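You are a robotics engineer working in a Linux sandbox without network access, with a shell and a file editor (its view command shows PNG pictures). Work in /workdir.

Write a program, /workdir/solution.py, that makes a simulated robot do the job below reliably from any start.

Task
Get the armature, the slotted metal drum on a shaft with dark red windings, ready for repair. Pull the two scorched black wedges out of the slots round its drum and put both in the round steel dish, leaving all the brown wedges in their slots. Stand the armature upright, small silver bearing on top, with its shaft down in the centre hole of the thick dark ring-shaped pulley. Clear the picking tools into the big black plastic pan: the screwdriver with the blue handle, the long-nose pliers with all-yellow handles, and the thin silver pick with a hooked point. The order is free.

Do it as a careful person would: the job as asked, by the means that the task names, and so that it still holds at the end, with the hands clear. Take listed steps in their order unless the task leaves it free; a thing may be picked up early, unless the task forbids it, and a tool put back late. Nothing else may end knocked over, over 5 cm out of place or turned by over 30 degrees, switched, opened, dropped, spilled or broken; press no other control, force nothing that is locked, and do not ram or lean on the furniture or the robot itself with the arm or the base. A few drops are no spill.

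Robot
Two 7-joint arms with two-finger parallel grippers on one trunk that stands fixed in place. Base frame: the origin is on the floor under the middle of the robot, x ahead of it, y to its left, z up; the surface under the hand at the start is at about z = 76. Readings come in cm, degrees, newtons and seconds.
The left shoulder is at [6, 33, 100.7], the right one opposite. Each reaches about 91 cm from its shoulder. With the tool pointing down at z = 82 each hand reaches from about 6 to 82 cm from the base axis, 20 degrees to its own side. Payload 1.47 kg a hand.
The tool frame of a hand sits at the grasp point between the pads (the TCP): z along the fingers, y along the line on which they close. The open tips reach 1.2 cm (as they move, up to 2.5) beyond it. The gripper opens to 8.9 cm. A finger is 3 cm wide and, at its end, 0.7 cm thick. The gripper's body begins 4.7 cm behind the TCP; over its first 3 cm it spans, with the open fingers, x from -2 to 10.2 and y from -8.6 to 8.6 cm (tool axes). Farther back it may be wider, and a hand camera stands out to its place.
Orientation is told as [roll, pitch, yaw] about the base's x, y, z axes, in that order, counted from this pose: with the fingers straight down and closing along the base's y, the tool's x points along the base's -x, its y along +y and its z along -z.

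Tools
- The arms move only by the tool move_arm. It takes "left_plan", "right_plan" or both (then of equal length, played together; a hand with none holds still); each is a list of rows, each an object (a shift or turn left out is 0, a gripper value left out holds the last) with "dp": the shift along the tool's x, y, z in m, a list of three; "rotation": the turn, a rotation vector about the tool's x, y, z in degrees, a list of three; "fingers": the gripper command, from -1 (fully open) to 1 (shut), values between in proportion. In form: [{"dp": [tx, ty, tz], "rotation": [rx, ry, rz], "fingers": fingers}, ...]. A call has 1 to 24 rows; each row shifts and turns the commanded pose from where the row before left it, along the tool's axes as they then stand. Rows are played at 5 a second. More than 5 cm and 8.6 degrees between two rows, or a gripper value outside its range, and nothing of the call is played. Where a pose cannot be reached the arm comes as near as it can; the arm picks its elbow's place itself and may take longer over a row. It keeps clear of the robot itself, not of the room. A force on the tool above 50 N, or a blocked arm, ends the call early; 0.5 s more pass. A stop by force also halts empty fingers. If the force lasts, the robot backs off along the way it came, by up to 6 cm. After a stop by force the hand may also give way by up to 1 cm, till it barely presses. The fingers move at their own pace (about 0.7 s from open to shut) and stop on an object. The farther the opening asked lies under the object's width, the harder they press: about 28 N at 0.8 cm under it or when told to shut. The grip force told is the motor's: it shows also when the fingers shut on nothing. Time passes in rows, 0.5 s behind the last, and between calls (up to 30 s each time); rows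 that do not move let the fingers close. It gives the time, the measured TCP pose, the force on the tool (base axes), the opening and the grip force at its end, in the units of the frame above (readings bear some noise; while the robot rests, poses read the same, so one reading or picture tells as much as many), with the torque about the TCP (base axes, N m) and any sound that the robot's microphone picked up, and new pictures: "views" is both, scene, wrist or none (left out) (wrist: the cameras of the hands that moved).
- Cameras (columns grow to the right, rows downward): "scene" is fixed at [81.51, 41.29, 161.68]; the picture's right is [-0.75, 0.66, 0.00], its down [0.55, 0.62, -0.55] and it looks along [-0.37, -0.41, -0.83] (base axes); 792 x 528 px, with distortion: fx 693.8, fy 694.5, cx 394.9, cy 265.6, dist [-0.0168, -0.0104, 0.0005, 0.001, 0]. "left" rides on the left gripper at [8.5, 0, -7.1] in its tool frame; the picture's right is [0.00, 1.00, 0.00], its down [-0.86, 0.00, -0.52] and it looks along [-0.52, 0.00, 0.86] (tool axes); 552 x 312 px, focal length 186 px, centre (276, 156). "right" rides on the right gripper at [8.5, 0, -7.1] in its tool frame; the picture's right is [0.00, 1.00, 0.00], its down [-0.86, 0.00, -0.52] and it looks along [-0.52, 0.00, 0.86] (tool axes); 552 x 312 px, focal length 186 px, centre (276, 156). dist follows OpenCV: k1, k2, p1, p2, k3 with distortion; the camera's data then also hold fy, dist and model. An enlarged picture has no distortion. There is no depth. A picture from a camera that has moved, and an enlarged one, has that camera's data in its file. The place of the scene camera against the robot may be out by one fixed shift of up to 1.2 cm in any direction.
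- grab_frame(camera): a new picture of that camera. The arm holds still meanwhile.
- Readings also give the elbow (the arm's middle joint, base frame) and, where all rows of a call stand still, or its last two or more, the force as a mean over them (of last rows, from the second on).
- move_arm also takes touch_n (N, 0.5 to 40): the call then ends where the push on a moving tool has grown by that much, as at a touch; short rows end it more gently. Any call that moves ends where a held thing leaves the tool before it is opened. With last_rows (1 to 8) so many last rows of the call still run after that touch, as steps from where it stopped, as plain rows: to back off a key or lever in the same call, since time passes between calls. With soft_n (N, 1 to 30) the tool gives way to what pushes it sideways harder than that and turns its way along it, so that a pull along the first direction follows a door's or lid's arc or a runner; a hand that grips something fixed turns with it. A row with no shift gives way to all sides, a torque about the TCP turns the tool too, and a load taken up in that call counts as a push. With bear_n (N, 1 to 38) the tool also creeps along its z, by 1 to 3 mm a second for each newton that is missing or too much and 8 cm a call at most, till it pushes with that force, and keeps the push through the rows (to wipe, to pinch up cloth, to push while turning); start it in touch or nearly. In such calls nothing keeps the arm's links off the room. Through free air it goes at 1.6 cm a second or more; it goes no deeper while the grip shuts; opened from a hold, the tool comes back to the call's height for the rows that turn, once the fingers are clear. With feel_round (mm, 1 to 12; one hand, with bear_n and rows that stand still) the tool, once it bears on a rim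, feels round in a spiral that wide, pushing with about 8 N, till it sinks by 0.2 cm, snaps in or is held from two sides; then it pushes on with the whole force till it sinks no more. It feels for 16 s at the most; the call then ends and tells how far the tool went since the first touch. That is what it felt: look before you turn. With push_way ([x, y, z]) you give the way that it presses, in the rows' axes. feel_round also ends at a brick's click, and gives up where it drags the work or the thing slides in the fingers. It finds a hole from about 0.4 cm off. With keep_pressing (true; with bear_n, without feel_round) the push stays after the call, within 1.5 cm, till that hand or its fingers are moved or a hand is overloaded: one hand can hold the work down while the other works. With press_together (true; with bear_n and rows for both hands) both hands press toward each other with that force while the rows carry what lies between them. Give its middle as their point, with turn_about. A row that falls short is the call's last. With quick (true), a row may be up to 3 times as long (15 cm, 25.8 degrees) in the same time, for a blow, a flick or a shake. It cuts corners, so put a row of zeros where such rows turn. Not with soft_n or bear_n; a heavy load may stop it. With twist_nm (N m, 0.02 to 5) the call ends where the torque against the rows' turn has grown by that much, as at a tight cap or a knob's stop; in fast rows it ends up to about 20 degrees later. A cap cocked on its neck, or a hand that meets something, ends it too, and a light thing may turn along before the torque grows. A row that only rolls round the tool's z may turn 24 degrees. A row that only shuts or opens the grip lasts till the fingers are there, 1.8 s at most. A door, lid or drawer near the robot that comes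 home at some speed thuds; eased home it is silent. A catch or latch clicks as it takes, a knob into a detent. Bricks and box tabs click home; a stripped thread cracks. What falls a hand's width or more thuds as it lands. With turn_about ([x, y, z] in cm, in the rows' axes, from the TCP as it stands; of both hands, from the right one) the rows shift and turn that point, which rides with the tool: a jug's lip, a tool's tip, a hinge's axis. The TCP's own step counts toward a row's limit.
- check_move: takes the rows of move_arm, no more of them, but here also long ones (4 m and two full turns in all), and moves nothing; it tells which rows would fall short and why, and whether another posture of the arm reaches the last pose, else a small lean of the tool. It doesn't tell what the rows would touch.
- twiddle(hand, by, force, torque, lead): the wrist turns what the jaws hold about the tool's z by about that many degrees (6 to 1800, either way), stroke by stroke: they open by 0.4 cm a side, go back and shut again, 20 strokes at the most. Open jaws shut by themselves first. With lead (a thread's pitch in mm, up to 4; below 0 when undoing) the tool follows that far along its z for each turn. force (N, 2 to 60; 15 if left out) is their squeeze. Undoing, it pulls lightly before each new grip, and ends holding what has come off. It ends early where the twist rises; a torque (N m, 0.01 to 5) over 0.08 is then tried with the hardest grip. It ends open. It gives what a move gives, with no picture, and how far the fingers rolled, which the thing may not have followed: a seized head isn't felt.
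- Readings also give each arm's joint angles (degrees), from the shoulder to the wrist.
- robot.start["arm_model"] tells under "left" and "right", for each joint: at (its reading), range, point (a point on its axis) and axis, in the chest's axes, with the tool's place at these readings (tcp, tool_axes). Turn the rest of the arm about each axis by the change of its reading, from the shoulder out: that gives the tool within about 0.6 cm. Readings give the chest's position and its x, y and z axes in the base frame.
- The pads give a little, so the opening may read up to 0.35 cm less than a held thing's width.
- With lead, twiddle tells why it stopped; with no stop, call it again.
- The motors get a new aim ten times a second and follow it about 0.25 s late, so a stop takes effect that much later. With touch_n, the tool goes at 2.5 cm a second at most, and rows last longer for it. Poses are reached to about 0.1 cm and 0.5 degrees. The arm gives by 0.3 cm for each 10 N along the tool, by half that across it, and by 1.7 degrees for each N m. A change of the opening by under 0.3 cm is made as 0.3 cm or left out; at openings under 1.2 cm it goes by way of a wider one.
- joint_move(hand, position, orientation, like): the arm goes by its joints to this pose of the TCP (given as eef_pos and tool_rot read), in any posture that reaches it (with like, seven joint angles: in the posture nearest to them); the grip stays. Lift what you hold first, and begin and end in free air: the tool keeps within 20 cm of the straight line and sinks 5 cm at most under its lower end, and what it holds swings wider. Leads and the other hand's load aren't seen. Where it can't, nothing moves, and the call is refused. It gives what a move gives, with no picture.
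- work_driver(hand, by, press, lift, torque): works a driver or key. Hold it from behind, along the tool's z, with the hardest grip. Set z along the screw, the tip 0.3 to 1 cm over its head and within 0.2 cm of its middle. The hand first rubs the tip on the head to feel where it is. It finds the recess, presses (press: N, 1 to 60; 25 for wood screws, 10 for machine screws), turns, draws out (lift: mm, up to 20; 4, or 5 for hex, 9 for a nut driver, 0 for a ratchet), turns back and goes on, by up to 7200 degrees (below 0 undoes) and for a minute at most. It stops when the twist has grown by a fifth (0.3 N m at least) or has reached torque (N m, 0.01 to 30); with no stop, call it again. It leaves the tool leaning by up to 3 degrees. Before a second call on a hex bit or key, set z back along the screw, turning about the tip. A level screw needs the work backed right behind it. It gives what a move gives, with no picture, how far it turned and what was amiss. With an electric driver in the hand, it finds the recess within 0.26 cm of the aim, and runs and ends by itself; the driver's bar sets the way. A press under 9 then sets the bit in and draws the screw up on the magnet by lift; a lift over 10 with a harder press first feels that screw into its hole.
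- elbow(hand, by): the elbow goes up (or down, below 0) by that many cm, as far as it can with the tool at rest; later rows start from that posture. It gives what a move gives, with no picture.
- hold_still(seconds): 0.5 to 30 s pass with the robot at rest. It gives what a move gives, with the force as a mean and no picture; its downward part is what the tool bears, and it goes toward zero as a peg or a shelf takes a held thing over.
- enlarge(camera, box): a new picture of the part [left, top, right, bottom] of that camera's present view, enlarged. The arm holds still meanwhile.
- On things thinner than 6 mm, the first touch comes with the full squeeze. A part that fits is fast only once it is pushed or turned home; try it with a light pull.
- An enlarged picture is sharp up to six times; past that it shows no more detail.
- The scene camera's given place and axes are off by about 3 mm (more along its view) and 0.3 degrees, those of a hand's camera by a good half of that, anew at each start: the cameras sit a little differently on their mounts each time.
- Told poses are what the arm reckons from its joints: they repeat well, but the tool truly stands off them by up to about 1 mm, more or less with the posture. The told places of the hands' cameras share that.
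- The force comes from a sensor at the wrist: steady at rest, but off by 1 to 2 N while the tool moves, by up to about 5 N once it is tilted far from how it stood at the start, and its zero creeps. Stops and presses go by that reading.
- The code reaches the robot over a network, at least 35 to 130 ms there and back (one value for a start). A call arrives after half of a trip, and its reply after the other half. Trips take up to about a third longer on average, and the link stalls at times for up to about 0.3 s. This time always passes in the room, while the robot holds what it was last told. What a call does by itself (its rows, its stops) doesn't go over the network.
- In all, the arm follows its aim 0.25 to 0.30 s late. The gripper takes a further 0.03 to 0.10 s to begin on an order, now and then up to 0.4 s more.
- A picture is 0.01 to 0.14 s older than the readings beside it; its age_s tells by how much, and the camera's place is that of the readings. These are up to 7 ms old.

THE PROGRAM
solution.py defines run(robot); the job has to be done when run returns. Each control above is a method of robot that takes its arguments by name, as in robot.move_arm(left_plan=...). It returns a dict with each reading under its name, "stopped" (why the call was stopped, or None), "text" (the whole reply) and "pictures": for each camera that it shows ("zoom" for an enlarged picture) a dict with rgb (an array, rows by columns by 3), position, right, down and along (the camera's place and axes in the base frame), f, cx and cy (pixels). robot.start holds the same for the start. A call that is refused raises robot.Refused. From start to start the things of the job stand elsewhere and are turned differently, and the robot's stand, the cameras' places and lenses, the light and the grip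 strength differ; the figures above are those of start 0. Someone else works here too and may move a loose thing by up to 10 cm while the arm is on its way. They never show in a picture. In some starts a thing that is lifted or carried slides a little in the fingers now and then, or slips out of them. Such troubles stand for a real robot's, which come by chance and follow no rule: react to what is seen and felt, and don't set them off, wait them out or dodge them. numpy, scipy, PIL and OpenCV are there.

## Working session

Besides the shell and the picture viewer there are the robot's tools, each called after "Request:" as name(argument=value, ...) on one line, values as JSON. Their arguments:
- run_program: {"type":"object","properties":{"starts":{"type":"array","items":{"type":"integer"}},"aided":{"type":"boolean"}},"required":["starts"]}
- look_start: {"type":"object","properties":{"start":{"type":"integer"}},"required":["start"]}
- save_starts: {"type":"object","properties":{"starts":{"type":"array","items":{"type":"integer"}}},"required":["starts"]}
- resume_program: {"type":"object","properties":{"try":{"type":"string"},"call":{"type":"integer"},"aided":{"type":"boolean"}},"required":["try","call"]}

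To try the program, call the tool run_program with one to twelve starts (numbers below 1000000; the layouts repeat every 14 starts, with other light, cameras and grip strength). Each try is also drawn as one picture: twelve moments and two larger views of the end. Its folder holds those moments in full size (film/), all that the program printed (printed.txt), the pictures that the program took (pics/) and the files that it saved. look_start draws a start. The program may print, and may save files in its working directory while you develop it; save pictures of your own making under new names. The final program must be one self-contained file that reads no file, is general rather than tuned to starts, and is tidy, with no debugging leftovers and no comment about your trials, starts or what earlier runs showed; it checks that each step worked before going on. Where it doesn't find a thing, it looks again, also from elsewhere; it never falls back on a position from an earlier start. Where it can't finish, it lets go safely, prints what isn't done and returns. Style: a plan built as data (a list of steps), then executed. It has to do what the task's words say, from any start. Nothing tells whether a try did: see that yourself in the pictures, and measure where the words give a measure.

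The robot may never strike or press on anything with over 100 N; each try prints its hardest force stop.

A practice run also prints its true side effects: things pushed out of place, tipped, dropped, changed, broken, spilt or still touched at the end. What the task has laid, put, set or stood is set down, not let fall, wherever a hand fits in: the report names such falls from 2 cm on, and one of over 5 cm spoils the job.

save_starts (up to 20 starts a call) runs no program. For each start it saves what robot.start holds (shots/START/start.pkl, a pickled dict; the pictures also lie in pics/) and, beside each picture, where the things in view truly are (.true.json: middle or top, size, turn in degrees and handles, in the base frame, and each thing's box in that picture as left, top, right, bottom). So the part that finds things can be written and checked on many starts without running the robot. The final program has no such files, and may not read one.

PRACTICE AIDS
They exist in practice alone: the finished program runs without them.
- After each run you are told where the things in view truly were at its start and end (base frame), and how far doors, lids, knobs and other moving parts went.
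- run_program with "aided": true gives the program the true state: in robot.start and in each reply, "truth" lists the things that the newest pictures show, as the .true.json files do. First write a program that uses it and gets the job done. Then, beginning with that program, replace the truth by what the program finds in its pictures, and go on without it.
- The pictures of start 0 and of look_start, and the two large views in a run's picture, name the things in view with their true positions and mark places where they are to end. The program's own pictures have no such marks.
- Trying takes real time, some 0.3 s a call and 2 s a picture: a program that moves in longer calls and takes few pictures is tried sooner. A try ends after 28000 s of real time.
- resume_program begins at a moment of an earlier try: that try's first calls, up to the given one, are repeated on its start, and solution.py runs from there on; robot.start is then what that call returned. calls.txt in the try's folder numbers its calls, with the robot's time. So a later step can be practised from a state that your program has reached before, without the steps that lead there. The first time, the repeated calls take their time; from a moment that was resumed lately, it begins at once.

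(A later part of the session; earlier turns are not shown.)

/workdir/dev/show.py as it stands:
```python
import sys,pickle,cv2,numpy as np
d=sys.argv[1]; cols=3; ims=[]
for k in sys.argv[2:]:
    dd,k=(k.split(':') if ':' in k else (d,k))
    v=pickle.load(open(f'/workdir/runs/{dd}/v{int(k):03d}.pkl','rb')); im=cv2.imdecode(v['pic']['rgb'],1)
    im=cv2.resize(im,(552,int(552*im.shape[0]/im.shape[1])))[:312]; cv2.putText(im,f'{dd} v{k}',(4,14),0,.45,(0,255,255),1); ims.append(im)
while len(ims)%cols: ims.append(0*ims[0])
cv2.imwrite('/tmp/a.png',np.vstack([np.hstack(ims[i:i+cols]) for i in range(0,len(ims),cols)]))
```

Request:
run_program(starts=[0,10,3], aided=true)

```text
start 0: the program ran to its end; ended at 484 s after 253 calls; force stops 0; side effects: none; picture: runs/013_start0/film.png
truly, at the start (base frame, cm): scorched slot wedge middle [64.1, 5.1, 83.7], turned -132.0 degrees; steel parts dish middle [32.8, -11.6, 78.1], turned 37.0 degrees; scorched slot wedge middle [61.6, 7.0, 83.3], turned -132.0 degrees; armature middle [62.7, 5.2, 80.2], turned -132.0 degrees; pulley bore top [75.2, 8.1, 76.8], turned -90.0 degrees; screwdriver middle [67.0, -15.1, 77.8], turned 17.0 degrees; drain pan middle [28.6, 16.3, 78.9], turned -176.0 degrees; long nose pliers middle [69.5, -19.1, 77.0], turned 14.0 degrees; hook pick middle [59.7, 11.9, 76.9], turned -32.0 degrees; armature bearing middle [60.4, 2.6, 82.9], turned to -0.0 degrees (shut 0.0, open 360.0); wire scrap middle [54.5, 3.4, 76.6], turned -82.0 degrees; extension bar middle [61.4, -0.6, 77.0], turned -164.0 degrees; deep socket middle [64.2, -4.5, 77.3], turned -129.0 degrees; slot wedge middle [64.2, 6.8, 82.9], turned -132.0 degrees; compressor shaft middle [57.6, 25.4,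 87.8], turned to -0.0 degrees (shut 0.0, open 360.0); long nose pliers handle middle [68.2, -17.8, 77.0], turned to 0.0 degrees (shut 0.0, open 32.0)
truly, at the end (base frame, cm): steel parts dish middle [32.8, -11.6, 78.1], turned 37.0 degrees; armature middle [75.2, 8.2, 82.3], turned 37.0 degrees; screwdriver middle [29.6, 18.1, 77.7], turned 8.0 degrees; drain pan middle [28.6, 16.1, 78.9], turned -177.0 degrees; long nose pliers middle [30.2, 12.4, 76.9], turned 2.0 degrees; hook pick middle [28.4, 20.7, 76.8], turned 3.0 degrees
truly, parts that move: armature bearing turns from 0 (shut) to 360 (open) degrees: -0 at the start, -0.1 to -0 on the way, -0.1 at the end; compressor shaft turns from 0 (shut) to 360 (open) degrees: -0 at the start, -0 to -0 on the way, -0 at the end; long nose pliers handle turns from 0 (shut) to 32 (open) degrees: 0 at the start, 0 to 0 on the way, -0 at the end; puller tip slides from -50 (shut) to 20 (open) mm: -0 at the start, -0 to -0 on the way, -0 at the end; puller right jaw turns from -8 (shut) to 30 (open) degrees: -0 at the start, -0 to -0 on the way, -0 at the end; pulley bearing turns from 0 (shut) to 360 (open) degrees: -0 at the start, -0 to -0 on the way, 0 at the end; puller screw turns from 0 (shut) to 360 (open) degrees: -0 at the start, -0 to -0 on the way, -0 at the end; puller left jaw turns from -8 (shut) to 30 (open) degrees: -0 at the start, -0 to -0 on the way, -0 at the end
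The job is done.

start 10: the program ran to its end; ended at 978 s after 564 calls; force stops 0; side effects: none; picture: runs/013_start10/film.png
truly, at the start (base frame, cm): steel parts dish middle [43.1, -28.2, 78.1], turned -20.0 degrees; scorched slot wedge middle [66.6, 12.0, 83.3], turned -132.0 degrees; armature middle [67.7, 10.2, 80.2], turned -132.0 degrees; pulley bore top [80.2, 13.1, 76.8], turned -90.0 degrees; screwdriver middle [72.0, -10.1, 77.8], turned 17.0 degrees; drain pan middle [36.2, 40.8, 78.9], turned -50.0 degrees; long nose pliers middle [74.5, -14.1, 77.0], turned 14.0 degrees; hook pick middle [64.7, 16.9, 76.9], turned -32.0 degrees; compressor shaft middle [62.6, 30.4, 87.8], turned to -0.0 degrees (shut 0.0, open 360.0); socket wrench middle [58.4, 20.0, 76.8], turned 4.0 degrees; armature bearing middle [65.4, 7.6, 82.9], turned to -0.0 degrees (shut 0.0, open 360.0); compressor middle [63.0, 31.1, 82.0], turned -90.0 degrees
truly, at the end (base frame, cm): scorched slot wedge middle [43.5, -30.2, 77.6], turned 114.0 degrees; steel parts dish middle [43.1, -28.2, 78.1], turned -20.0 degrees; scorched slot wedge middle [89.4, 1.7, 84.7], turned -11.0 degrees; armature middle [89.3, 3.2, 81.3], turned -10.0 degrees; pulley bore top [80.2, 13.1, 76.8], turned -90.0 degrees; screwdriver middle [35.0, 39.8, 77.7], turned 133.0 degrees; drain pan middle [36.1, 40.7, 78.9], turned -51.0 degrees; long nose pliers middle [38.0, 44.2, 76.9], turned 128.0 degrees; hook pick middle [32.9, 38.0, 76.8], turned -50.0 degrees; long nose pliers handle middle [37.3, 42.5, 76.9], turned to -0.0 degrees (shut 0.0, open 32.0)
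truly, parts that move: compressor shaft turns from 0 (shut) to 360 (open) degrees: -0 at the start, -0 to -0 on the way, -0 at the end; armature bearing turns from 0 (shut) to 360 (open) degrees: -0 at the start, -26.6 to 20.4 on the way, 20.4 at the end; long nose pliers handle turns from 0 (shut) to 32 (open) degrees: 0 at the start, 0 to 0 on the way, -0 at the end; puller tip slides from -50 (shut) to 20 (open) mm: -0 at the start, -0 to -0 on the way, -0 at the end; puller right jaw turns from -8 (shut) to 30 (open) degrees: -0 at the start, -0 to 0.1 on the way, 0.1 at the end; pulley bearing turns from 0 (shut) to 360 (open) degrees: -0 at the start, -0 to -0 on the way, -0 at the end; puller left jaw turns from -8 (shut) to 30 (open) degrees: -0 at the start, -0 to -0 on the way, -0 at the end; puller screw turns from 0 (shut) to 360 (open) degrees: -0 at the start, -1.1 to -0 on the way, -1.1 at the end
Setback on the way to 'the armature stands upright in the pulley': the armature slipped out of the fingers.
Setback on the way to 'both scorched wedges lie in the dish': the pulley is no longer where it was.
Setback on the way to 'both scorched wedges lie in the dish': the fingers closed to 0.00 cm, not on something 2.4 cm wide.
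Setback on the way to 'both scorched wedges lie in the dish': no way within reach.
Setback on the way to 'both scorched wedges lie in the dish': no way within reach.
Setback on the way to 'both scorched wedges lie in the dish': the armature is nowhere to be seen.
Setback on the way to 'the pliers lie in the pan': the pliers slipped out of the fingers.
Setback on the way to 'the armature still stands in the pulley': the armature is nowhere to be seen.
Setback on the way to 'the armature still stands in the pulley': the armature is nowhere to be seen.
Setback on the way to 'the armature still stands in the pulley': the armature is nowhere to be seen.
Not done: both scorched wedges lie in the dish; the armature still stands in the pulley.

start 3: the program ran to its end; ended at 471 s after 245 calls; force stops 0; side effects: none; picture: runs/013_start3/film.png
truly, at the start (base frame, cm): scorched slot wedge middle [64.1, -4.9, 83.7], turned -132.0 degrees; steel parts dish middle [34.4, -23.5, 78.1], turned -46.0 degrees; scorched slot wedge middle [61.6, -3.0, 83.3], turned -132.0 degrees; armature middle [62.7, -4.8, 80.2], turned -132.0 degrees; pulley bore top [75.2, -1.9, 76.8], turned -90.0 degrees; screwdriver middle [67.0, -25.1, 77.8], turned 17.0 degrees; drain pan middle [33.3, 24.6, 78.9], turned -89.0 degrees; long nose pliers middle [69.5, -29.1, 77.0], turned 14.0 degrees; hook pick middle [59.7, 1.9, 76.9], turned -32.0 degrees; compressor shaft middle [57.6, 15.4, 87.8], turned to -0.0 degrees (shut 0.0, open 360.0); compressor middle [58.0, 16.1, 82.0], turned -90.0 degrees; socket wrench middle [53.4, 5.0, 76.8], turned 4.0 degrees; armature bearing middle [60.4, -7.4, 82.9], turned to -0.0 degrees (shut 0.0, open 360.0); slot wedge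 middle [63.3, -2.5, 82.8], turned -132.0 degrees; slot wedge middle [64.2, -3.2, 82.9], turned -132.0 degrees; extension bar middle [61.4, -10.6, 77.0], turned -164.0 degrees
truly, at the end (base frame, cm): steel parts dish middle [34.4, -23.5, 78.1], turned -46.0 degrees; armature middle [75.3, -1.6, 82.3], turned 52.0 degrees; pulley bore top [75.2, -1.9, 76.8], turned -90.0 degrees; screwdriver middle [32.7, 24.2, 77.7], turned 93.0 degrees; drain pan middle [33.6, 24.7, 78.9], turned -90.0 degrees; long nose pliers middle [37.6, 26.4, 76.9], turned 91.0 degrees; hook pick middle [30.1, 24.9, 76.8], turned -89.0 degrees
truly, parts that move: compressor shaft turns from 0 (shut) to 360 (open) degrees: -0 at the start, -0 to -0 on the way, -0 at the end; armature bearing turns from 0 (shut) to 360 (open) degrees: -0 at the start, -14.5 to 0.5 on the way, -14.5 at the end; long nose pliers handle turns from 0 (shut) to 32 (open) degrees: 0 at the start, 0 to 0 on the way, 0 at the end; puller tip slides from -50 (shut) to 20 (open) mm: -0 at the start, -0 to -0 on the way, -0 at the end; pulley bearing turns from 0 (shut) to 360 (open) degrees: -0 at the start, -0 to -0 on the way, -0 at the end; puller right jaw turns from -8 (shut) to 30 (open) degrees: -0 at the start, -0 to -0 on the way, -0 at the end; puller left jaw turns from -8 (shut) to 30 (open) degrees: -0 at the start, -0 to -0 on the way, -0 at the end; puller screw turns from 0 (shut) to 360 (open) degrees: -0 at the start, -0 to -0 on the way, -0 at the end
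The job is done.
```

```bash
cd /workdir; cat runs/013_start10/log.txt | cut -c1-190
```

```text
SURVEY 0
  v5 pulley 0.9 err [-0.17, 0.06] 0 
  v6 armature 0.29 err [22.74, -27.41, 0.07] 60.2
  v8 armature 0.31 err [22.79, -27.75, -0.21] 61.6
  v9 armature 0.57 err [0.05, 0.14, -0.25] 3.0
  v10 armature_at 0.6 err [0.08, 0.16, -0.33] 2.7
  signs -34:0.17 -17:0.74 2:0.03 20:0.01 37:1.00 true [-17, 35]
ROUTE armature left (None, 45, True, 168) t 60
  v12 armature_at 0.66 err [0.36, 0.07, -0.28] 2.6
  rest [0.0, -0.2, -0.1]
  clasp left 7.56
  rest [0.0, 0.2, -5.1]
  STOP stopped in row 5 (left hand): the held thing left the tool; the commanded pose is now the 
PRINT Setback on the way to 'the armature stands upright in the pulley': the armature slipped out of the fingers.
   ~ armature [67.7, 10.2, 80.2] -132.0 -> [66.9, 12.5, 80.2] -99.0 53
  v13 armature 0.61 err [0.08, 0.06, -0.37] 38.8
  v14 armature_at 0.62 err [0.03, 0.02, -0.41] 39.1
  signs -37:0.28 -19:0.00 1:0.00 18:0.96 36:0.19 true [17, 70]
ROUTE armature left (None, 37, True, 176) t 96
  v16 armature_at 0.68 err [0.28, -0.09, -0.21] 39.4
  rest [-0.3, -0.1, -0.6]
  clasp left 7.59
  rest [-0.4, -0.2, -5.3]
   ~ armature [66.9, 12.5, 80.2] -99.0 -> [68.1, 13.4, 85.1] 61.0 1
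  v17 pulley 0.86 err [-0.08, 0.06] 0 
  v18 armature_at 0.7 err [-0.03, 0.08, -0.02] 1.7
  lower armature high by -0.04
   ~ armature [68.1, 13.3, 85.1] 61.0 -> [80.2, 13.1, 82.3] 61.0 0
  v19 armature 0.74 err [-0.19, 0.09, 0.1] 1.6
  v20 armature 0.75 err [-0.23, 0.03, 0.13] 1.9
  v21 armature_at 0.41 err [-0.06, -0.01, -0.04] 0.0
  signs -46:0.40 -27:0.98 -11:0.07 6:0.02 26:0.90 44:0.22 true [-28, 27]
SURVEY 0
  v27 dish 0.87 err [-0.15, -0.05] 0 
ROUTE pull right (45, 0) t 180
  clasp left 2.28
  v28 armature_at 0.48 err [-0.14, 0.0, -0.03] 0.1
  signs -35:0.40 -18:0.38 1:0.77 17:0.10 36:0.32 true [0, 54]
  feel right 0.62 z 85.15
  clasp right 0.17
  v30 dish 0.85 err [-0.15, -0.05] 0 
  lower wedge high by 0.88
  v31 dish 0.88 err [-0.15, -0.05] 0 
  v32 wedges (1.0, [43.4, -30.2]) true [[43.5, -30.2, 77.6], [80.7, 9.7, 83.7]]
  v33 armature 0.73 err [-0.16, 0.09, 0.01] 1.7
  v34 armature_at 0.39 err [-0.03, 0.03, -0.01] 0.2
  signs -43:0.12 -24:0.09 -5:0.00 12:0.07 28:0.91 46:0.31 true [29]
ROUTE armature left (220, 60, True, -49) t 270
  v36 armature_at 0.62 err [-0.08, 0.06, -0.04] 0.5
  rest [-0.6, -0.2, -1.2]
  clasp left 7.56
  rest [-0.7, 0.0, -5.8]
   ~ armature [80.2, 13.1, 82.3] 63.0 -> [92.0, 12.4, 87.4] 14.0 1
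  v37 pulley 0.0 err [-0.08, 0.49] 0 
  v38 pulley 0.03 err [2.83, -1.05] 0 
  v40 pulley 0.44 err [14.71, -1.05] 0 
  v41 pulley 0.06 err [2.91, 0.49] 0 
PRINT Setback on the way to 'both scorched wedges lie in the dish': the pulley is no longer where it was.
  feel left 5.29 z 82.79
   ~ armature [91.9, 12.3, 87.4] 14.0 -> [80.2, 13.0, 82.3] 63.0 0
  v43 armature 0.72 err [-0.19, 0.04, 0.16] 1.8
  v44 armature_at 0.41 err [-0.01, -0.02, -0.04] 0.2
  signs -44:0.25 -24:0.05 -5:0.06 9:0.01 28:0.97 46:0.33 true [28]
ROUTE armature left (220, 53, True, -49) t 333
  v46 armature_at 0.63 err [-0.1, 0.01, -0.05] 0.5
  rest [-0.8, 0.1, -1.2]
  clasp left 7.56
  rest [-0.6, -0.2, -5.6]
   ~ armature [80.2, 13.0, 82.3] 63.0 -> [84.6, 1.9, 87.3] 15.0 1
  v47 pulley 0.04 err [-0.08, -0.28] 0 
  v48 pulley 0.1 err [0.18, -2.07] 0 
  v50 pulley 0.62 err [5.48, -11.05] 0 
  v51 armature_at 0.73 err [-0.01, 0.15, -0.08] 3.1
  lower armature high by 1.45
   ~ armature [84.6, 1.9, 87.4] 15.0 -> [85.6, 1.8, 83.8] 15.0 0
  v52 armature 0.63 err [0.35, -0.26, -1.51] 2.6
  v53 armature_at 0.39 err [0.47, 1.71, -1.4] 2.7
  signs -32:0.05 -14:0.69 8:0.00 26:0.00 46:0.10 true [-16]
ROUTE pull right (54, 0) t 377
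PRINT Setback on the way to 'both scorched wedges lie in the dish': the fingers closed to 0.00 cm, not on something 2.4 cm wide.
   ~ armature [85.6, 1.8, 83.8] 15.0 -> [89.3, 3.2, 81.3] -10.0 62
  v55 armature 0.37 err [0.37, -0.17, -0.76] 23.1
  v56 armature_at 0.42 err [0.01, -0.29, -0.79] 22.9
  signs -39:0.03 -18:0.00 -1:0.00 18:0.00 34:1.00 true [38]
PRINT Setback on the way to 'both scorched wedges lie in the dish': no way within reach.
  v58 armature 0.42 err [-0.07, -0.41, -1.23] 23.0
PRINT Setback on the way to 'both scorched wedges lie in the dish': no way within reach.
  v59 armature 0.36 err [-0.0, -0.02, -1.01] 21.7
  v61 armature 0.33 err [0.06, -0.17, -1.04] 23.0
  v62 armature 0.32 err [1.16, -19.12, -1.25] 94.0
SURVEY 0
  v67 armature 0.28 err [-2.34, -21.01, -1.16] 9.0
  v69 armature 0.3 err [1.18, -20.76, -1.3] 156.0
  v70 armature 0.28 err [-23.1, -17.99, -1.04] 165.6
  v72 armature 0.29 err [-23.12, -17.92, -1.0] 166.0
  v73 armature 0.36 err [0.25, -0.03, -0.83] 21.4
  v75 armature 0.35 err [0.27, -0.07, -0.87] 21.4
SURVEY 1
  v83 armature 0.34 err [1.25, -20.98, -1.08] 148.1
  v85 armature 0.33 err [1.26, -20.97, -1.14] 148.1
  v86 armature 0.33 err [0.47, 0.27, -1.06] 20.9
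  v88 armature 0.33 err [0.51, 0.13, -1.06] 22.9
  v89 armature 0.29 err [-23.15, -17.75, -1.04] 163.1
  v91 armature 0.29 err [-23.15, -17.74, -1.03] 163.2
PRINT Setback on the way to 'both scorched wedges lie in the dish': the armature is nowhere to be seen.
  v92 pick -0.59 err [-39.15, -27.57] 128 -0.10 -0.36 -0.46 -0.23 -0.09
  v94 pick 0.18 err [-47.19, -20.74] 120 0.23 -0.21 0.47 -0.20 0.10
  v95 pick 0.19 err [-47.19, -34.84] 120 -0.03 -0.08 0.50 -0.09 0.66
  v96 pick 0.38 err [-47.27, -30.99] -55 0.00 -0.31 0.49 0.46 0.24
  v97 pick -0.56 err [-39.15, -22.45] -60 -0.14 -0.40 -0.49 -0.21 -0.09
  v99 pick 0.39 err [-47.19, -17.49] 119 0.22 -0.17 0.49 0.15 0.52
  v100 pick 0.44 err [-47.19, -31.34] 119 -0.00 -0.07 0.50 0.25 0.67
  v101 pick 0.39 err [-47.19, -12.96] -56 0.05 -0.01 0.49 -0.08 0.46
  v102 pick -0.54 err [-39.15, -15.87] 126 -0.16 -0.38 -0.48 -0.12 -0.06
  v104 pick 0.3 err [-47.19, -9.03] -56 0.08 -0.04 0.49 -0.10 0.40
  v105 pick 0.28 err [-47.19, -26.72] 120 0.00 -0.10 0.50 -0.06 0.55
  v106 pick 0.37 err [-47.19, -13.56] 119 0.23 -0.14 0.49 0.15 0.52
SURVEY 0
  v111 pick 0.7 err [-0.09, -0.05] 0 0.12 0.59 0.42 0.71 0.11
  v112 pan 0.91 err [-0.2, -0.13] 1 
ROUTE pick left (0, 0, 0, -18) t 616
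  v113 pick 0.77 err [-0.09, 0.12] 0 0.17 0.56 0.38 0.74 0.23
  feel left 0.9 z 79.0
  clasp left 0.89
   ~ hook pick [64.7, 16.9, 76.9] -32.0 -> [32.9, 38.1, 84.5] -49.0 2
  v114 pan 0.76 err [0.02, 0.09] 1 
  lower pick high by 0.04
   ~ hook pick [32.9, 38.1, 84.5] -49.0 -> [32.6, 37.8, 76.8] -50.0 0
  v115 pick 0.81 err [-0.11, -0.03] -1 0.14 0.51 0.41 0.64 0.09
  v116 pan 0.91 err [-0.12, 0.04] 1 
  v117 screwdriver 0.8 err [-0.22, 0.1] 0 
ROUTE screwdriver left (0, 0, 18, 113) t 672
  v118 screwdriver 0.86 err [-0.11, 0.1] 0 
  feel left 0.79 z 79.23
  clasp left 2.61
   ~ screwdriver [72.0, -10.1, 77.8] 17.0 -> [35.0, 39.8, 84.8] 130.0 0
  v119 pan 0.62 err [0.1, -0.4] 1 
  lower screwdriver high by 0.45
   ~ screwdriver [35.0, 39.8, 84.8] 130.0 -> [35.0, 39.8, 77.7] 130.0 0
  v120 screwdriver 0.86 err [-0.02, -0.14] 2 
  v121 pan 0.86 err [-0.12, 0.04] 1 
  v122 pliers 0.79 err [-0.05, 0.01] -1 
ROUTE pliers right (0, 0, 10, -13) t 741
  v124 pliers 0.85 err [-0.39, 0.12] 1 
  feel right 0.77 z 79.04
  clasp right 3.96
  lower pliers high by 0.33
   ~ long nose pliers [74.5, -14.1, 77.0] 14.0 -> [40.2, -0.9, 76.5] -1.0 0
  v125 pliers 0.84 err [-0.02, 0.04] 0 
ROUTE pliers left (0, 0, 0, -48) t 788
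  v126 pliers 0.85 err [0.2, 0.15] 0 
  feel left 0.2 z 78.24
  clasp left 3.89
  STOP stopped in row 11 (left hand): the held thing left the tool; the commanded pose is now the
PRINT Setback on the way to 'the pliers lie in the pan': the pliers slipped out of the fingers.
   ~ long nose pliers [40.2, -0.9, 76.5] -1.0 -> [36.7, 3.7, 76.5] -9.0 0
  v127 pliers 0.65 err [0.13, 0.81] 7 
ROUTE pliers left (0, 180, 0, 132) t 822
  v128 pliers 0.86 err [0.02, -0.08] 0 
  feel left 0.2 z 78.24
  clasp left 3.93
   ~ long nose pliers [36.7, 3.7, 76.5] -9.0 -> [37.7, 44.0, 84.6] 129.0 3
  v129 pan 0.54 err [0.1, 0.71] -3 
  lower pliers high by -0.11
   ~ long nose pliers [37.7, 44.0, 84.6] 129.0 -> [38.0, 44.2, 76.9] 128.0 0
  v130 pliers 0.85 err [0.02, -0.11] 0 
  v131 pan 0.91 err [0.12, -0.03] 2 
  v132 armature 0.29 err [-2.33, -21.42, -1.14] 18.0
  v134 armature 0.3 err [-2.33, -20.99, -1.21] 9.4
  v135 armature 0.18 err [-22.75, -20.68, -1.26] 97.4
  v137 armature 0.17 err [-22.6, -19.6, -1.21] 148.9
  v138 armature 0.33 err [0.29, -0.09, -0.89] 22.7
  v140 armature 0.36 err [0.25, 0.03, -0.84] 21.2
SURVEY 0
  v145 armature 0.29 err [-2.27, -21.46, -1.32] 18.1
  v147 armature 0.3 err [-2.28, -21.04, -1.23] 9.2
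  v148 armature 0.19 err [-22.2, -20.91, -1.17] 90.7
  v150 armature 0.19 err [-19.25, -19.82, -1.09] 91.8
  v151 armature 0.34 err [0.29, -0.01, -0.94] 21.3
  v153 armature 0.35 err [0.29, -0.03, -0.99] 21.3
SURVEY 1
  v161 armature 0.34 err [1.23, -20.98, -1.16] 147.8
  v163 armature 0.33 err [1.27, -20.97, -1.12] 148.3
  v164 armature 0.34 err [0.44, 0.27, -1.01] 21.0
  v166 armature 0.35 err [0.47, 0.27, -1.04] 20.7
  v167 armature 0.21 err [-22.58, -20.17, -1.18] 94.9
  v169 armature 0.21 err [-22.57, -20.17, -1.17] 95.0
PRINT Setback on the way to 'the armature still stands in the pulley': the armature is nowhere to be seen.
PRINT Setback on the way to 'the armature still stands in the pulley': the armature is nowhere to be seen.
PRINT Setback on the way to 'the armature still stands in the pulley': the armature is nowhere to be seen.
PRINT Not done: both scorched wedges lie in the dish; the armature still stands in the pulley.
```

View /workdir/runs/013_start10/film.png

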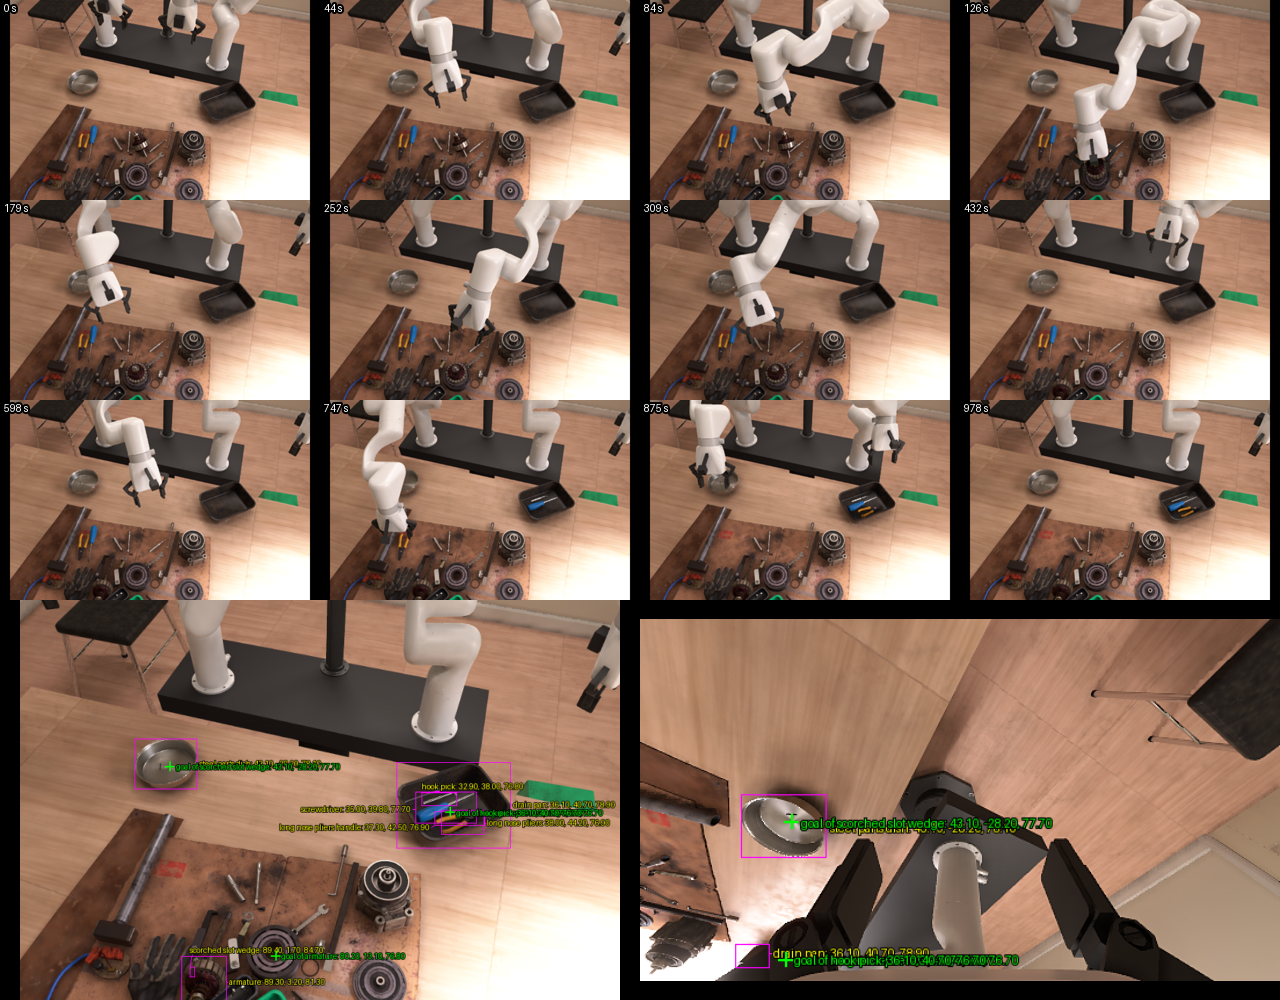

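```bash
cd /workdir; cat dev/reach.py dev/load.py dev/wv.py; for s in 0 3; do grep -v "^   ~" runs/013_start$s/log.txt | cut -c1-130 | head -70; done
```

```text
import sys,pickle,time
src=''.join(open(f'/workdir/src/{f}.py').read() for f in ('a_geom','b_kin','c_rig'))
exec(src); DRUM_RADIUS=3.8; DRUM_TOP=.95; PULLEY_TOP=80.1; SEATED=82.3; HOVER=4.8
exec(open('/workdir/src/f_routes.py').read())
class Fake: start=pickle.load(open('/workdir/shots/0/start.pkl','rb'))
rig=Rig(Fake)
def P(p,yaw,tilt=0): return Pose(np.array(p,float),turn(UP,yaw)@turn([0,1,0],tilt))
def tryit(routes):
    t=time.time()
    try: r,q=rig.best(routes); return r,'%s%s c%.0f %.0fs'%(r.hand[0],tuple(r.detail or ()),rig.last_cost,time.time()-t)
    except OutOfReach: return None,'NONE %.0fs'%(time.time()-t)
L=[((0,0),(32.8,-11.6),(28.6,16.3,-176)),((0,-5),(31.1,-40.3),(30.7,-9.6,-2)),((0,-10),(34.4,-23.5),(33.3,24.6,-89)),((5,0),(45.3,-31.9),(34.1,-4.2,-75)),((5,5),(43.1,-28.2),(36.2,40.8,-50)),((5,-5),(40.1,-37),(35,-7.5,-60)),((0,0),(38.9,-19.1),(29,33.1,-111)),((5,-10),(40,-45),(35,35,0)),((0,10),(35,-5),(30,40,30)),((-5,0),(30,-30),(28,10,90)),((5,10),(35,-35),(30,30,0))]
if __name__=='__main__':
  for (dx,dy),d,pn in [L[int(i)] for i in sys.argv[1:]]:
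    s=np.array([dx,dy,0]); arm=P(np.array([62.7,5.2,80.2])+s,-132,53); pul=P(np.array([75.2,8.1,80.1])+s,0)
    F=side_frame(arm,None); wed=[F@heading(a) for a in (-18,36)]
    r,txt=tryit(stand_routes(rig,arm,pul,wed)); print((dx,dy),'stand',txt)
    st=Pose(at_height(pul.p,SEATED),np.eye(3))
    if r:
        end=facing(arm,None)+r.detail.yaw
        for a in (-18,36):
            out=heading(end+a); rp,txt=tryit(pull_routes(rig,st,out,np.array([*d,77.4])))
            t2=tryit(steady_routes(rig,OTHER[rp.hand],st,azimuth_of(-out)))[1] if rp else ''
            print('   wedge',round(azimuth_of(-out)),txt,'| hold',t2)
    pan=P([pn[0],pn[1],76.4],pn[2]); berths=[pan,Pose(pan.p,rolled(pan.R))]
    print('  ',*[n[:4]+' '+tryit(fetch_routes(rig,n,P(np.array(p)+s,y),berths,st))[1]+' |' for n,p,y in (('pick',[59.7,11.9,76.9],-32),('screwdriver',[67,-15.1,77.8],17),('pliers',[71.5,-17.9,77.1],14))])
import sys,pickle,time,json,glob,os
for f in ('a_geom','b_kin','c_rig','d_vision','e_armature'):
    if os.path.exists(f'/workdir/src/{f}.py'): exec(compile(open(f'/workdir/src/{f}.py').read(),f,'exec'))
NAMES = dict(pliers='long nose pliers', pick='hook pick', pan='drain pan', dish='steel parts dish', pulley='pulley bore', wedge='scorched slot wedge')
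def true_pose(name,t):
    c=np.array(t.get('centre',t.get('top')),float); R=turn(UP,t['yaw'])
    if name in('armature','wedge'): R=R@turn([0,1,0],t['tilt'])
    if name=='pliers': c=c+R@[2.23,0.68,0.1]
    if name=='pick': c=c+R@[-0.35,-0.33,0]
    return Pose(c,R)
def start_truth(n):
    T={}
    for f in glob.glob(f'/workdir/shots/{n}/pics/*.true.json'):
        d=json.load(open(f)); d=d if isinstance(d,list) else d.get('things',d.get('truth'))
        for t in d: T.setdefault(t['name'],t)
    return T
def L(n): return pickle.load(open('/workdir/runs/'+n+'.pkl','rb'))
exec(open('/workdir/dev/load.py').read())
def load(run,n):
    v=pickle.load(open(f'/workdir/runs/{run}/v{n:03d}.pkl','rb')); p=dict(v['pic']); p['rgb']=cv2.imdecode(p['rgb'],1)[...,::-1]
    return View(p,v['screens']),v
def true_arm(v):
    t=v['truth']['armature']; c=np.array(t['centre'],float)
    b=v['truth'].get('armature bearing')
    ax=unit(np.array(b['centre'])-c) if b and abs(np.linalg.norm(np.array(b['centre'])-c)-4.35)<0.4 else true_pose('armature',t).R[:,2]
    return Pose(c,frame(ax,[1,0.1,0]))
SURVEY 0
  v5 pulley 0.85 err [0.05, -0.07] 0 
  v6 armature 0.31 err [22.95, -27.88, -0.19] 60.0
  v8 armature 0.32 err [22.95, -27.88, -0.19] 60.3
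  v9 armature 0.18 err [31.73, -35.1, -0.01] 131.1
  v10 armature 0.58 err [0.25, 0.11, -0.49] 3.5
  v11 armature_at 0.58 err [0.06, -0.21, -0.34] 2.6
  signs -34:0.13 -16:0.80 2:0.06 19:0.02 37:0.99 true [-18, 35]
ROUTE armature left (None, 45, True, 169) t 60
  v13 armature_at 0.64 err [0.02, -0.07, -0.13] 0.6
  rest [-0.5, -0.2, 0.1]
  clasp left 7.57
  rest [-0.4, -0.1, -4.8]
  v14 pulley 0.87 err [0.13, -0.32] 0 
  v15 armature_at 0.77 err [-0.09, -0.27, 0.38] 0.5
  lower armature high by 0.42
  v16 armature 0.75 err [-0.02, -0.34, 0.17] 1.2
  v17 armature 0.74 err [0.02, -0.36, 0.15] 1.5
  v18 armature_at 0.43 err [-0.05, -0.37, -0.04] 0.3
  signs -46:1.00 -31:0.10 -15:0.14 4:0.89 22:0.17 40:0.17 true [-50, 3]
SURVEY 0
  v24 dish 0.88 err [0.15, -0.15] 0 
ROUTE pull right (45, 0) t 143
  feel right 0.19 z 89.27
  clasp left 2.68
  v25 armature_at 0.42 err [0.1, -0.27, -0.08] 0.9
  signs -37:0.42 -20:0.12 -2:0.85 15:0.09 34:0.42 true [-55, 0]
  feel right 0.63 z 85.17
  clasp right 0.16
  v27 dish 0.72 err [-0.01, -0.3] 0 
  lower wedge high by 0.91
  v28 dish 0.88 err [0.15, -0.15] 0 
  v29 wedges (1.0, [33.3, -13.6]) true [[72.0, 7.1, 83.7], [33.2, -13.6, 77.6]]
  v30 armature 0.76 err [-0.08, -0.22, 0.11] 2.5
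  v31 armature_at 0.44 err [-0.0, -0.33, -0.05] 0.4
  signs -32:0.15 -14:0.13 3:0.06 21:0.08 39:0.27 true [-50]
  v33 armature_at 0.53 err [0.02, -0.34, 0.02] 1.7
  signs -37:0.19 -19:0.09 0:0.66 17:0.08 35:0.01 true [-1]
ROUTE pull right (45, 0) t 237
  clasp left 2.64
  v35 armature_at 0.49 err [-0.08, 0.05, -0.04] 0.3
  signs -36:0.41 -20:0.31 -2:0.68 14:0.12 33:0.13 true [-3]
  feel right 0.66 z 85.13
  clasp right 0.16
  v37 dish 0.78 err [-0.01, 0.01] 0 
  lower wedge high by 0.93
  v38 dish 0.88 err [0.15, -0.15] 0 
  v39 wedges (1.0, [33.3, -13.6]) (1.0, [33.6, -9.3]) true [[33.5, -9.2, 77.6], [33.2, -13.6, 77.6]]
  v40 pick 0.71 err [-0.05, -0.1] 0 0.11 0.58 0.40 0.71 0.16
  v41 pan 0.83 err [0.07, -0.3] -1 
ROUTE pick right (0, 0, 10, 35) t 323
  v42 pick 0.79 err [-0.22, 0.16] 0 0.13 0.54 0.44 0.75 0.26
  feel right 0.95 z 79.27
  clasp right 0.88
  v43 pan 0.76 err [0.07, 0.14] -1 
  lower pick high by 0.37
  v44 pick 0.82 err [-0.01, -0.22] -2 0.12 0.55 0.45 0.72 0.13
  v45 pan 0.83 err [0.29, -0.28] -1 
  v46 screwdriver 0.88 err [0.0, -0.01] 0 
ROUTE screwdriver right (0, 0, 0, -14) t 375
  v47 screwdriver 0.88 err [-0.22, -0.01] 0 
  feel right 0.88 z 78.98
  clasp right 2.56
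  v48 pan 0.46 err [0.73, -0.06] -4 
  v49 pan 0.46 err [0.73, -0.06] -4 
  v51 pan 0.46 err [0.73, -0.06] -4 
  v52 pan 0.44 err [-5.71, -0.28] -3 
  v53 pan 0.38 err [-5.93, 9.94] -5 
  v54 pan 0.73 err [1.18, 0.39] -1 
  v55 pan 0.48 err [0.29, -0.06] 1 
SURVEY 0
  v5 pulley 0.9 err [0.3, -0.24] 0 
  v6 armature 0.3 err [23.11, -28.04, -0.35] 58.7
  v8 armature 0.32 err [23.15, -28.13, -0.23] 61.0
  v9 armature 0.58 err [0.49, -0.19, -0.3] 2.2
  v10 armature_at 0.61 err [0.21, 0.04, -0.51] 2.2
  signs -32:0.19 -16:0.81 2:0.02 20:0.04 38:1.00 true [-17, 36]
ROUTE armature right (None, 45, True, 169) t 62
  v12 armature_at 0.64 err [0.16, 0.49, -0.4] 1.0
  rest [-0.1, -0.2, 0.1]
  clasp right 7.56
  rest [0.0, -0.1, -5.0]
  v13 pulley 0.86 err [0.39, -0.32] 0 
  v14 armature_at 0.72 err [0.42, -0.21, -0.05] 2.1
  lower armature high by 0.15
  v15 armature 0.75 err [0.39, -0.22, 0.01] 1.0
  v16 armature 0.75 err [0.38, -0.23, -0.0] 0.7
  v17 armature_at 0.4 err [0.68, -0.02, -0.01] 0.3
  signs -32:0.08 -15:0.10 3:0.91 24:0.11 41:0.10 true [-49, 6]
SURVEY 0
  v23 dish 0.87 err [0.3, -0.47] 0 
ROUTE pull right (45, 0) t 142
  clasp left 2.28
  v24 armature_at 0.41 err [0.53, -0.11, -0.0] 0.4
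  signs -35:0.38 -18:0.17 1:0.83 19:0.10 36:0.54 true [-54, 0]
  feel right 0.71 z 85.2
  clasp right 0.16
  v26 dish 0.85 err [0.3, -0.31] 0 
  lower wedge high by 0.61
  v27 dish 0.87 err [0.3, -0.31] 0 
  v28 wedges (1.0, [35.2, -26.1]) true [[72.2, -3.3, 83.7], [35.0, -25.7, 77.6]]
  v29 armature 0.75 err [0.36, -0.28, -0.07] 1.2
  v30 armature_at 0.41 err [0.6, -0.06, 0.0] 0.1
  signs -40:1.00 -22:0.05 -3:0.00 13:0.04 33:0.13 true [-39]
  v32 armature_at 0.52 err [0.07, -0.07, -0.06] 0.3
  signs -47:0.38 -30:0.12 -13:0.00 6:0.85 25:0.08 42:0.04 true [8]
ROUTE pull right (54, 0) t 231
  clasp left 2.28
  v34 armature_at 0.5 err [0.46, -0.26, -0.09] 1.0
  signs -34:0.24 -17:0.17 2:0.72 21:0.09 38:0.26 true [2]
  feel right 0.95 z 85.03
  clasp right 0.16
  v36 dish 0.82 err [0.46, -0.31] 0 
  lower wedge high by 0.79
  v37 dish 0.87 err [0.3, -0.47] 0 
  v38 wedges (1.0, [35.3, -26.1]) (1.0, [35.3, -21.8]) true [[35.0, -21.5, 77.6], [35.0, -25.7, 77.6]]
  v39 pick 0.69 err [0.38, -0.27] 0 0.12 0.59 0.44 0.71 0.14
  v40 pan 0.96 err [0.48, -0.16] 0 
ROUTE pick right (0, 180, 0, -57) t 315
  feel right 0.17 z 85.03
  v41 pick 0.65 err [0.29, 0.33] 0 0.21 0.59 0.28 0.71 0.15
  feel right 0.93 z 79.03
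  clasp right 0.88
  v42 pan 0.58 err [0.48, 0.07] 2 
  lower pick high by 0.17
  v43 pick 0.8 err [0.5, -0.01] -1 0.10 0.50 0.40 0.68 0.11
  v44 pan 0.93 err [0.48, -0.16] 0 
  v45 screwdriver 0.85 err [0.11, -0.23] 0 
ROUTE screwdriver right (0, 0, 0, 74) t 366
  v46 screwdriver 0.86 err [0.22, -0.23] 0 
  feel right 0.86 z 78.96
  clasp right 2.56
  v47 pan 0.48 err [0.7, 0.29] 0 
  lower screwdriver high by 0.27
  v48 screwdriver 0.89 err [0.52, -0.11] 1 
  v49 pan 0.93 err [0.48, -0.16] 0 
  v50 pliers 0.81 err [0.17, -0.32] -1 
ROUTE pliers right (0, 0, 0, 78) t 421
  v51 pliers 0.84 err [0.06, -0.32] 1 
  feel right 0.74 z 78.78
```

```bash
cd /workdir; python3 dev/show.py 013_start0 43 48 54 013_start3:47 013_start10:129 013_start10:119 013_start10:55 013_start10:59 013_start10:50
```

```text
(no output)
```

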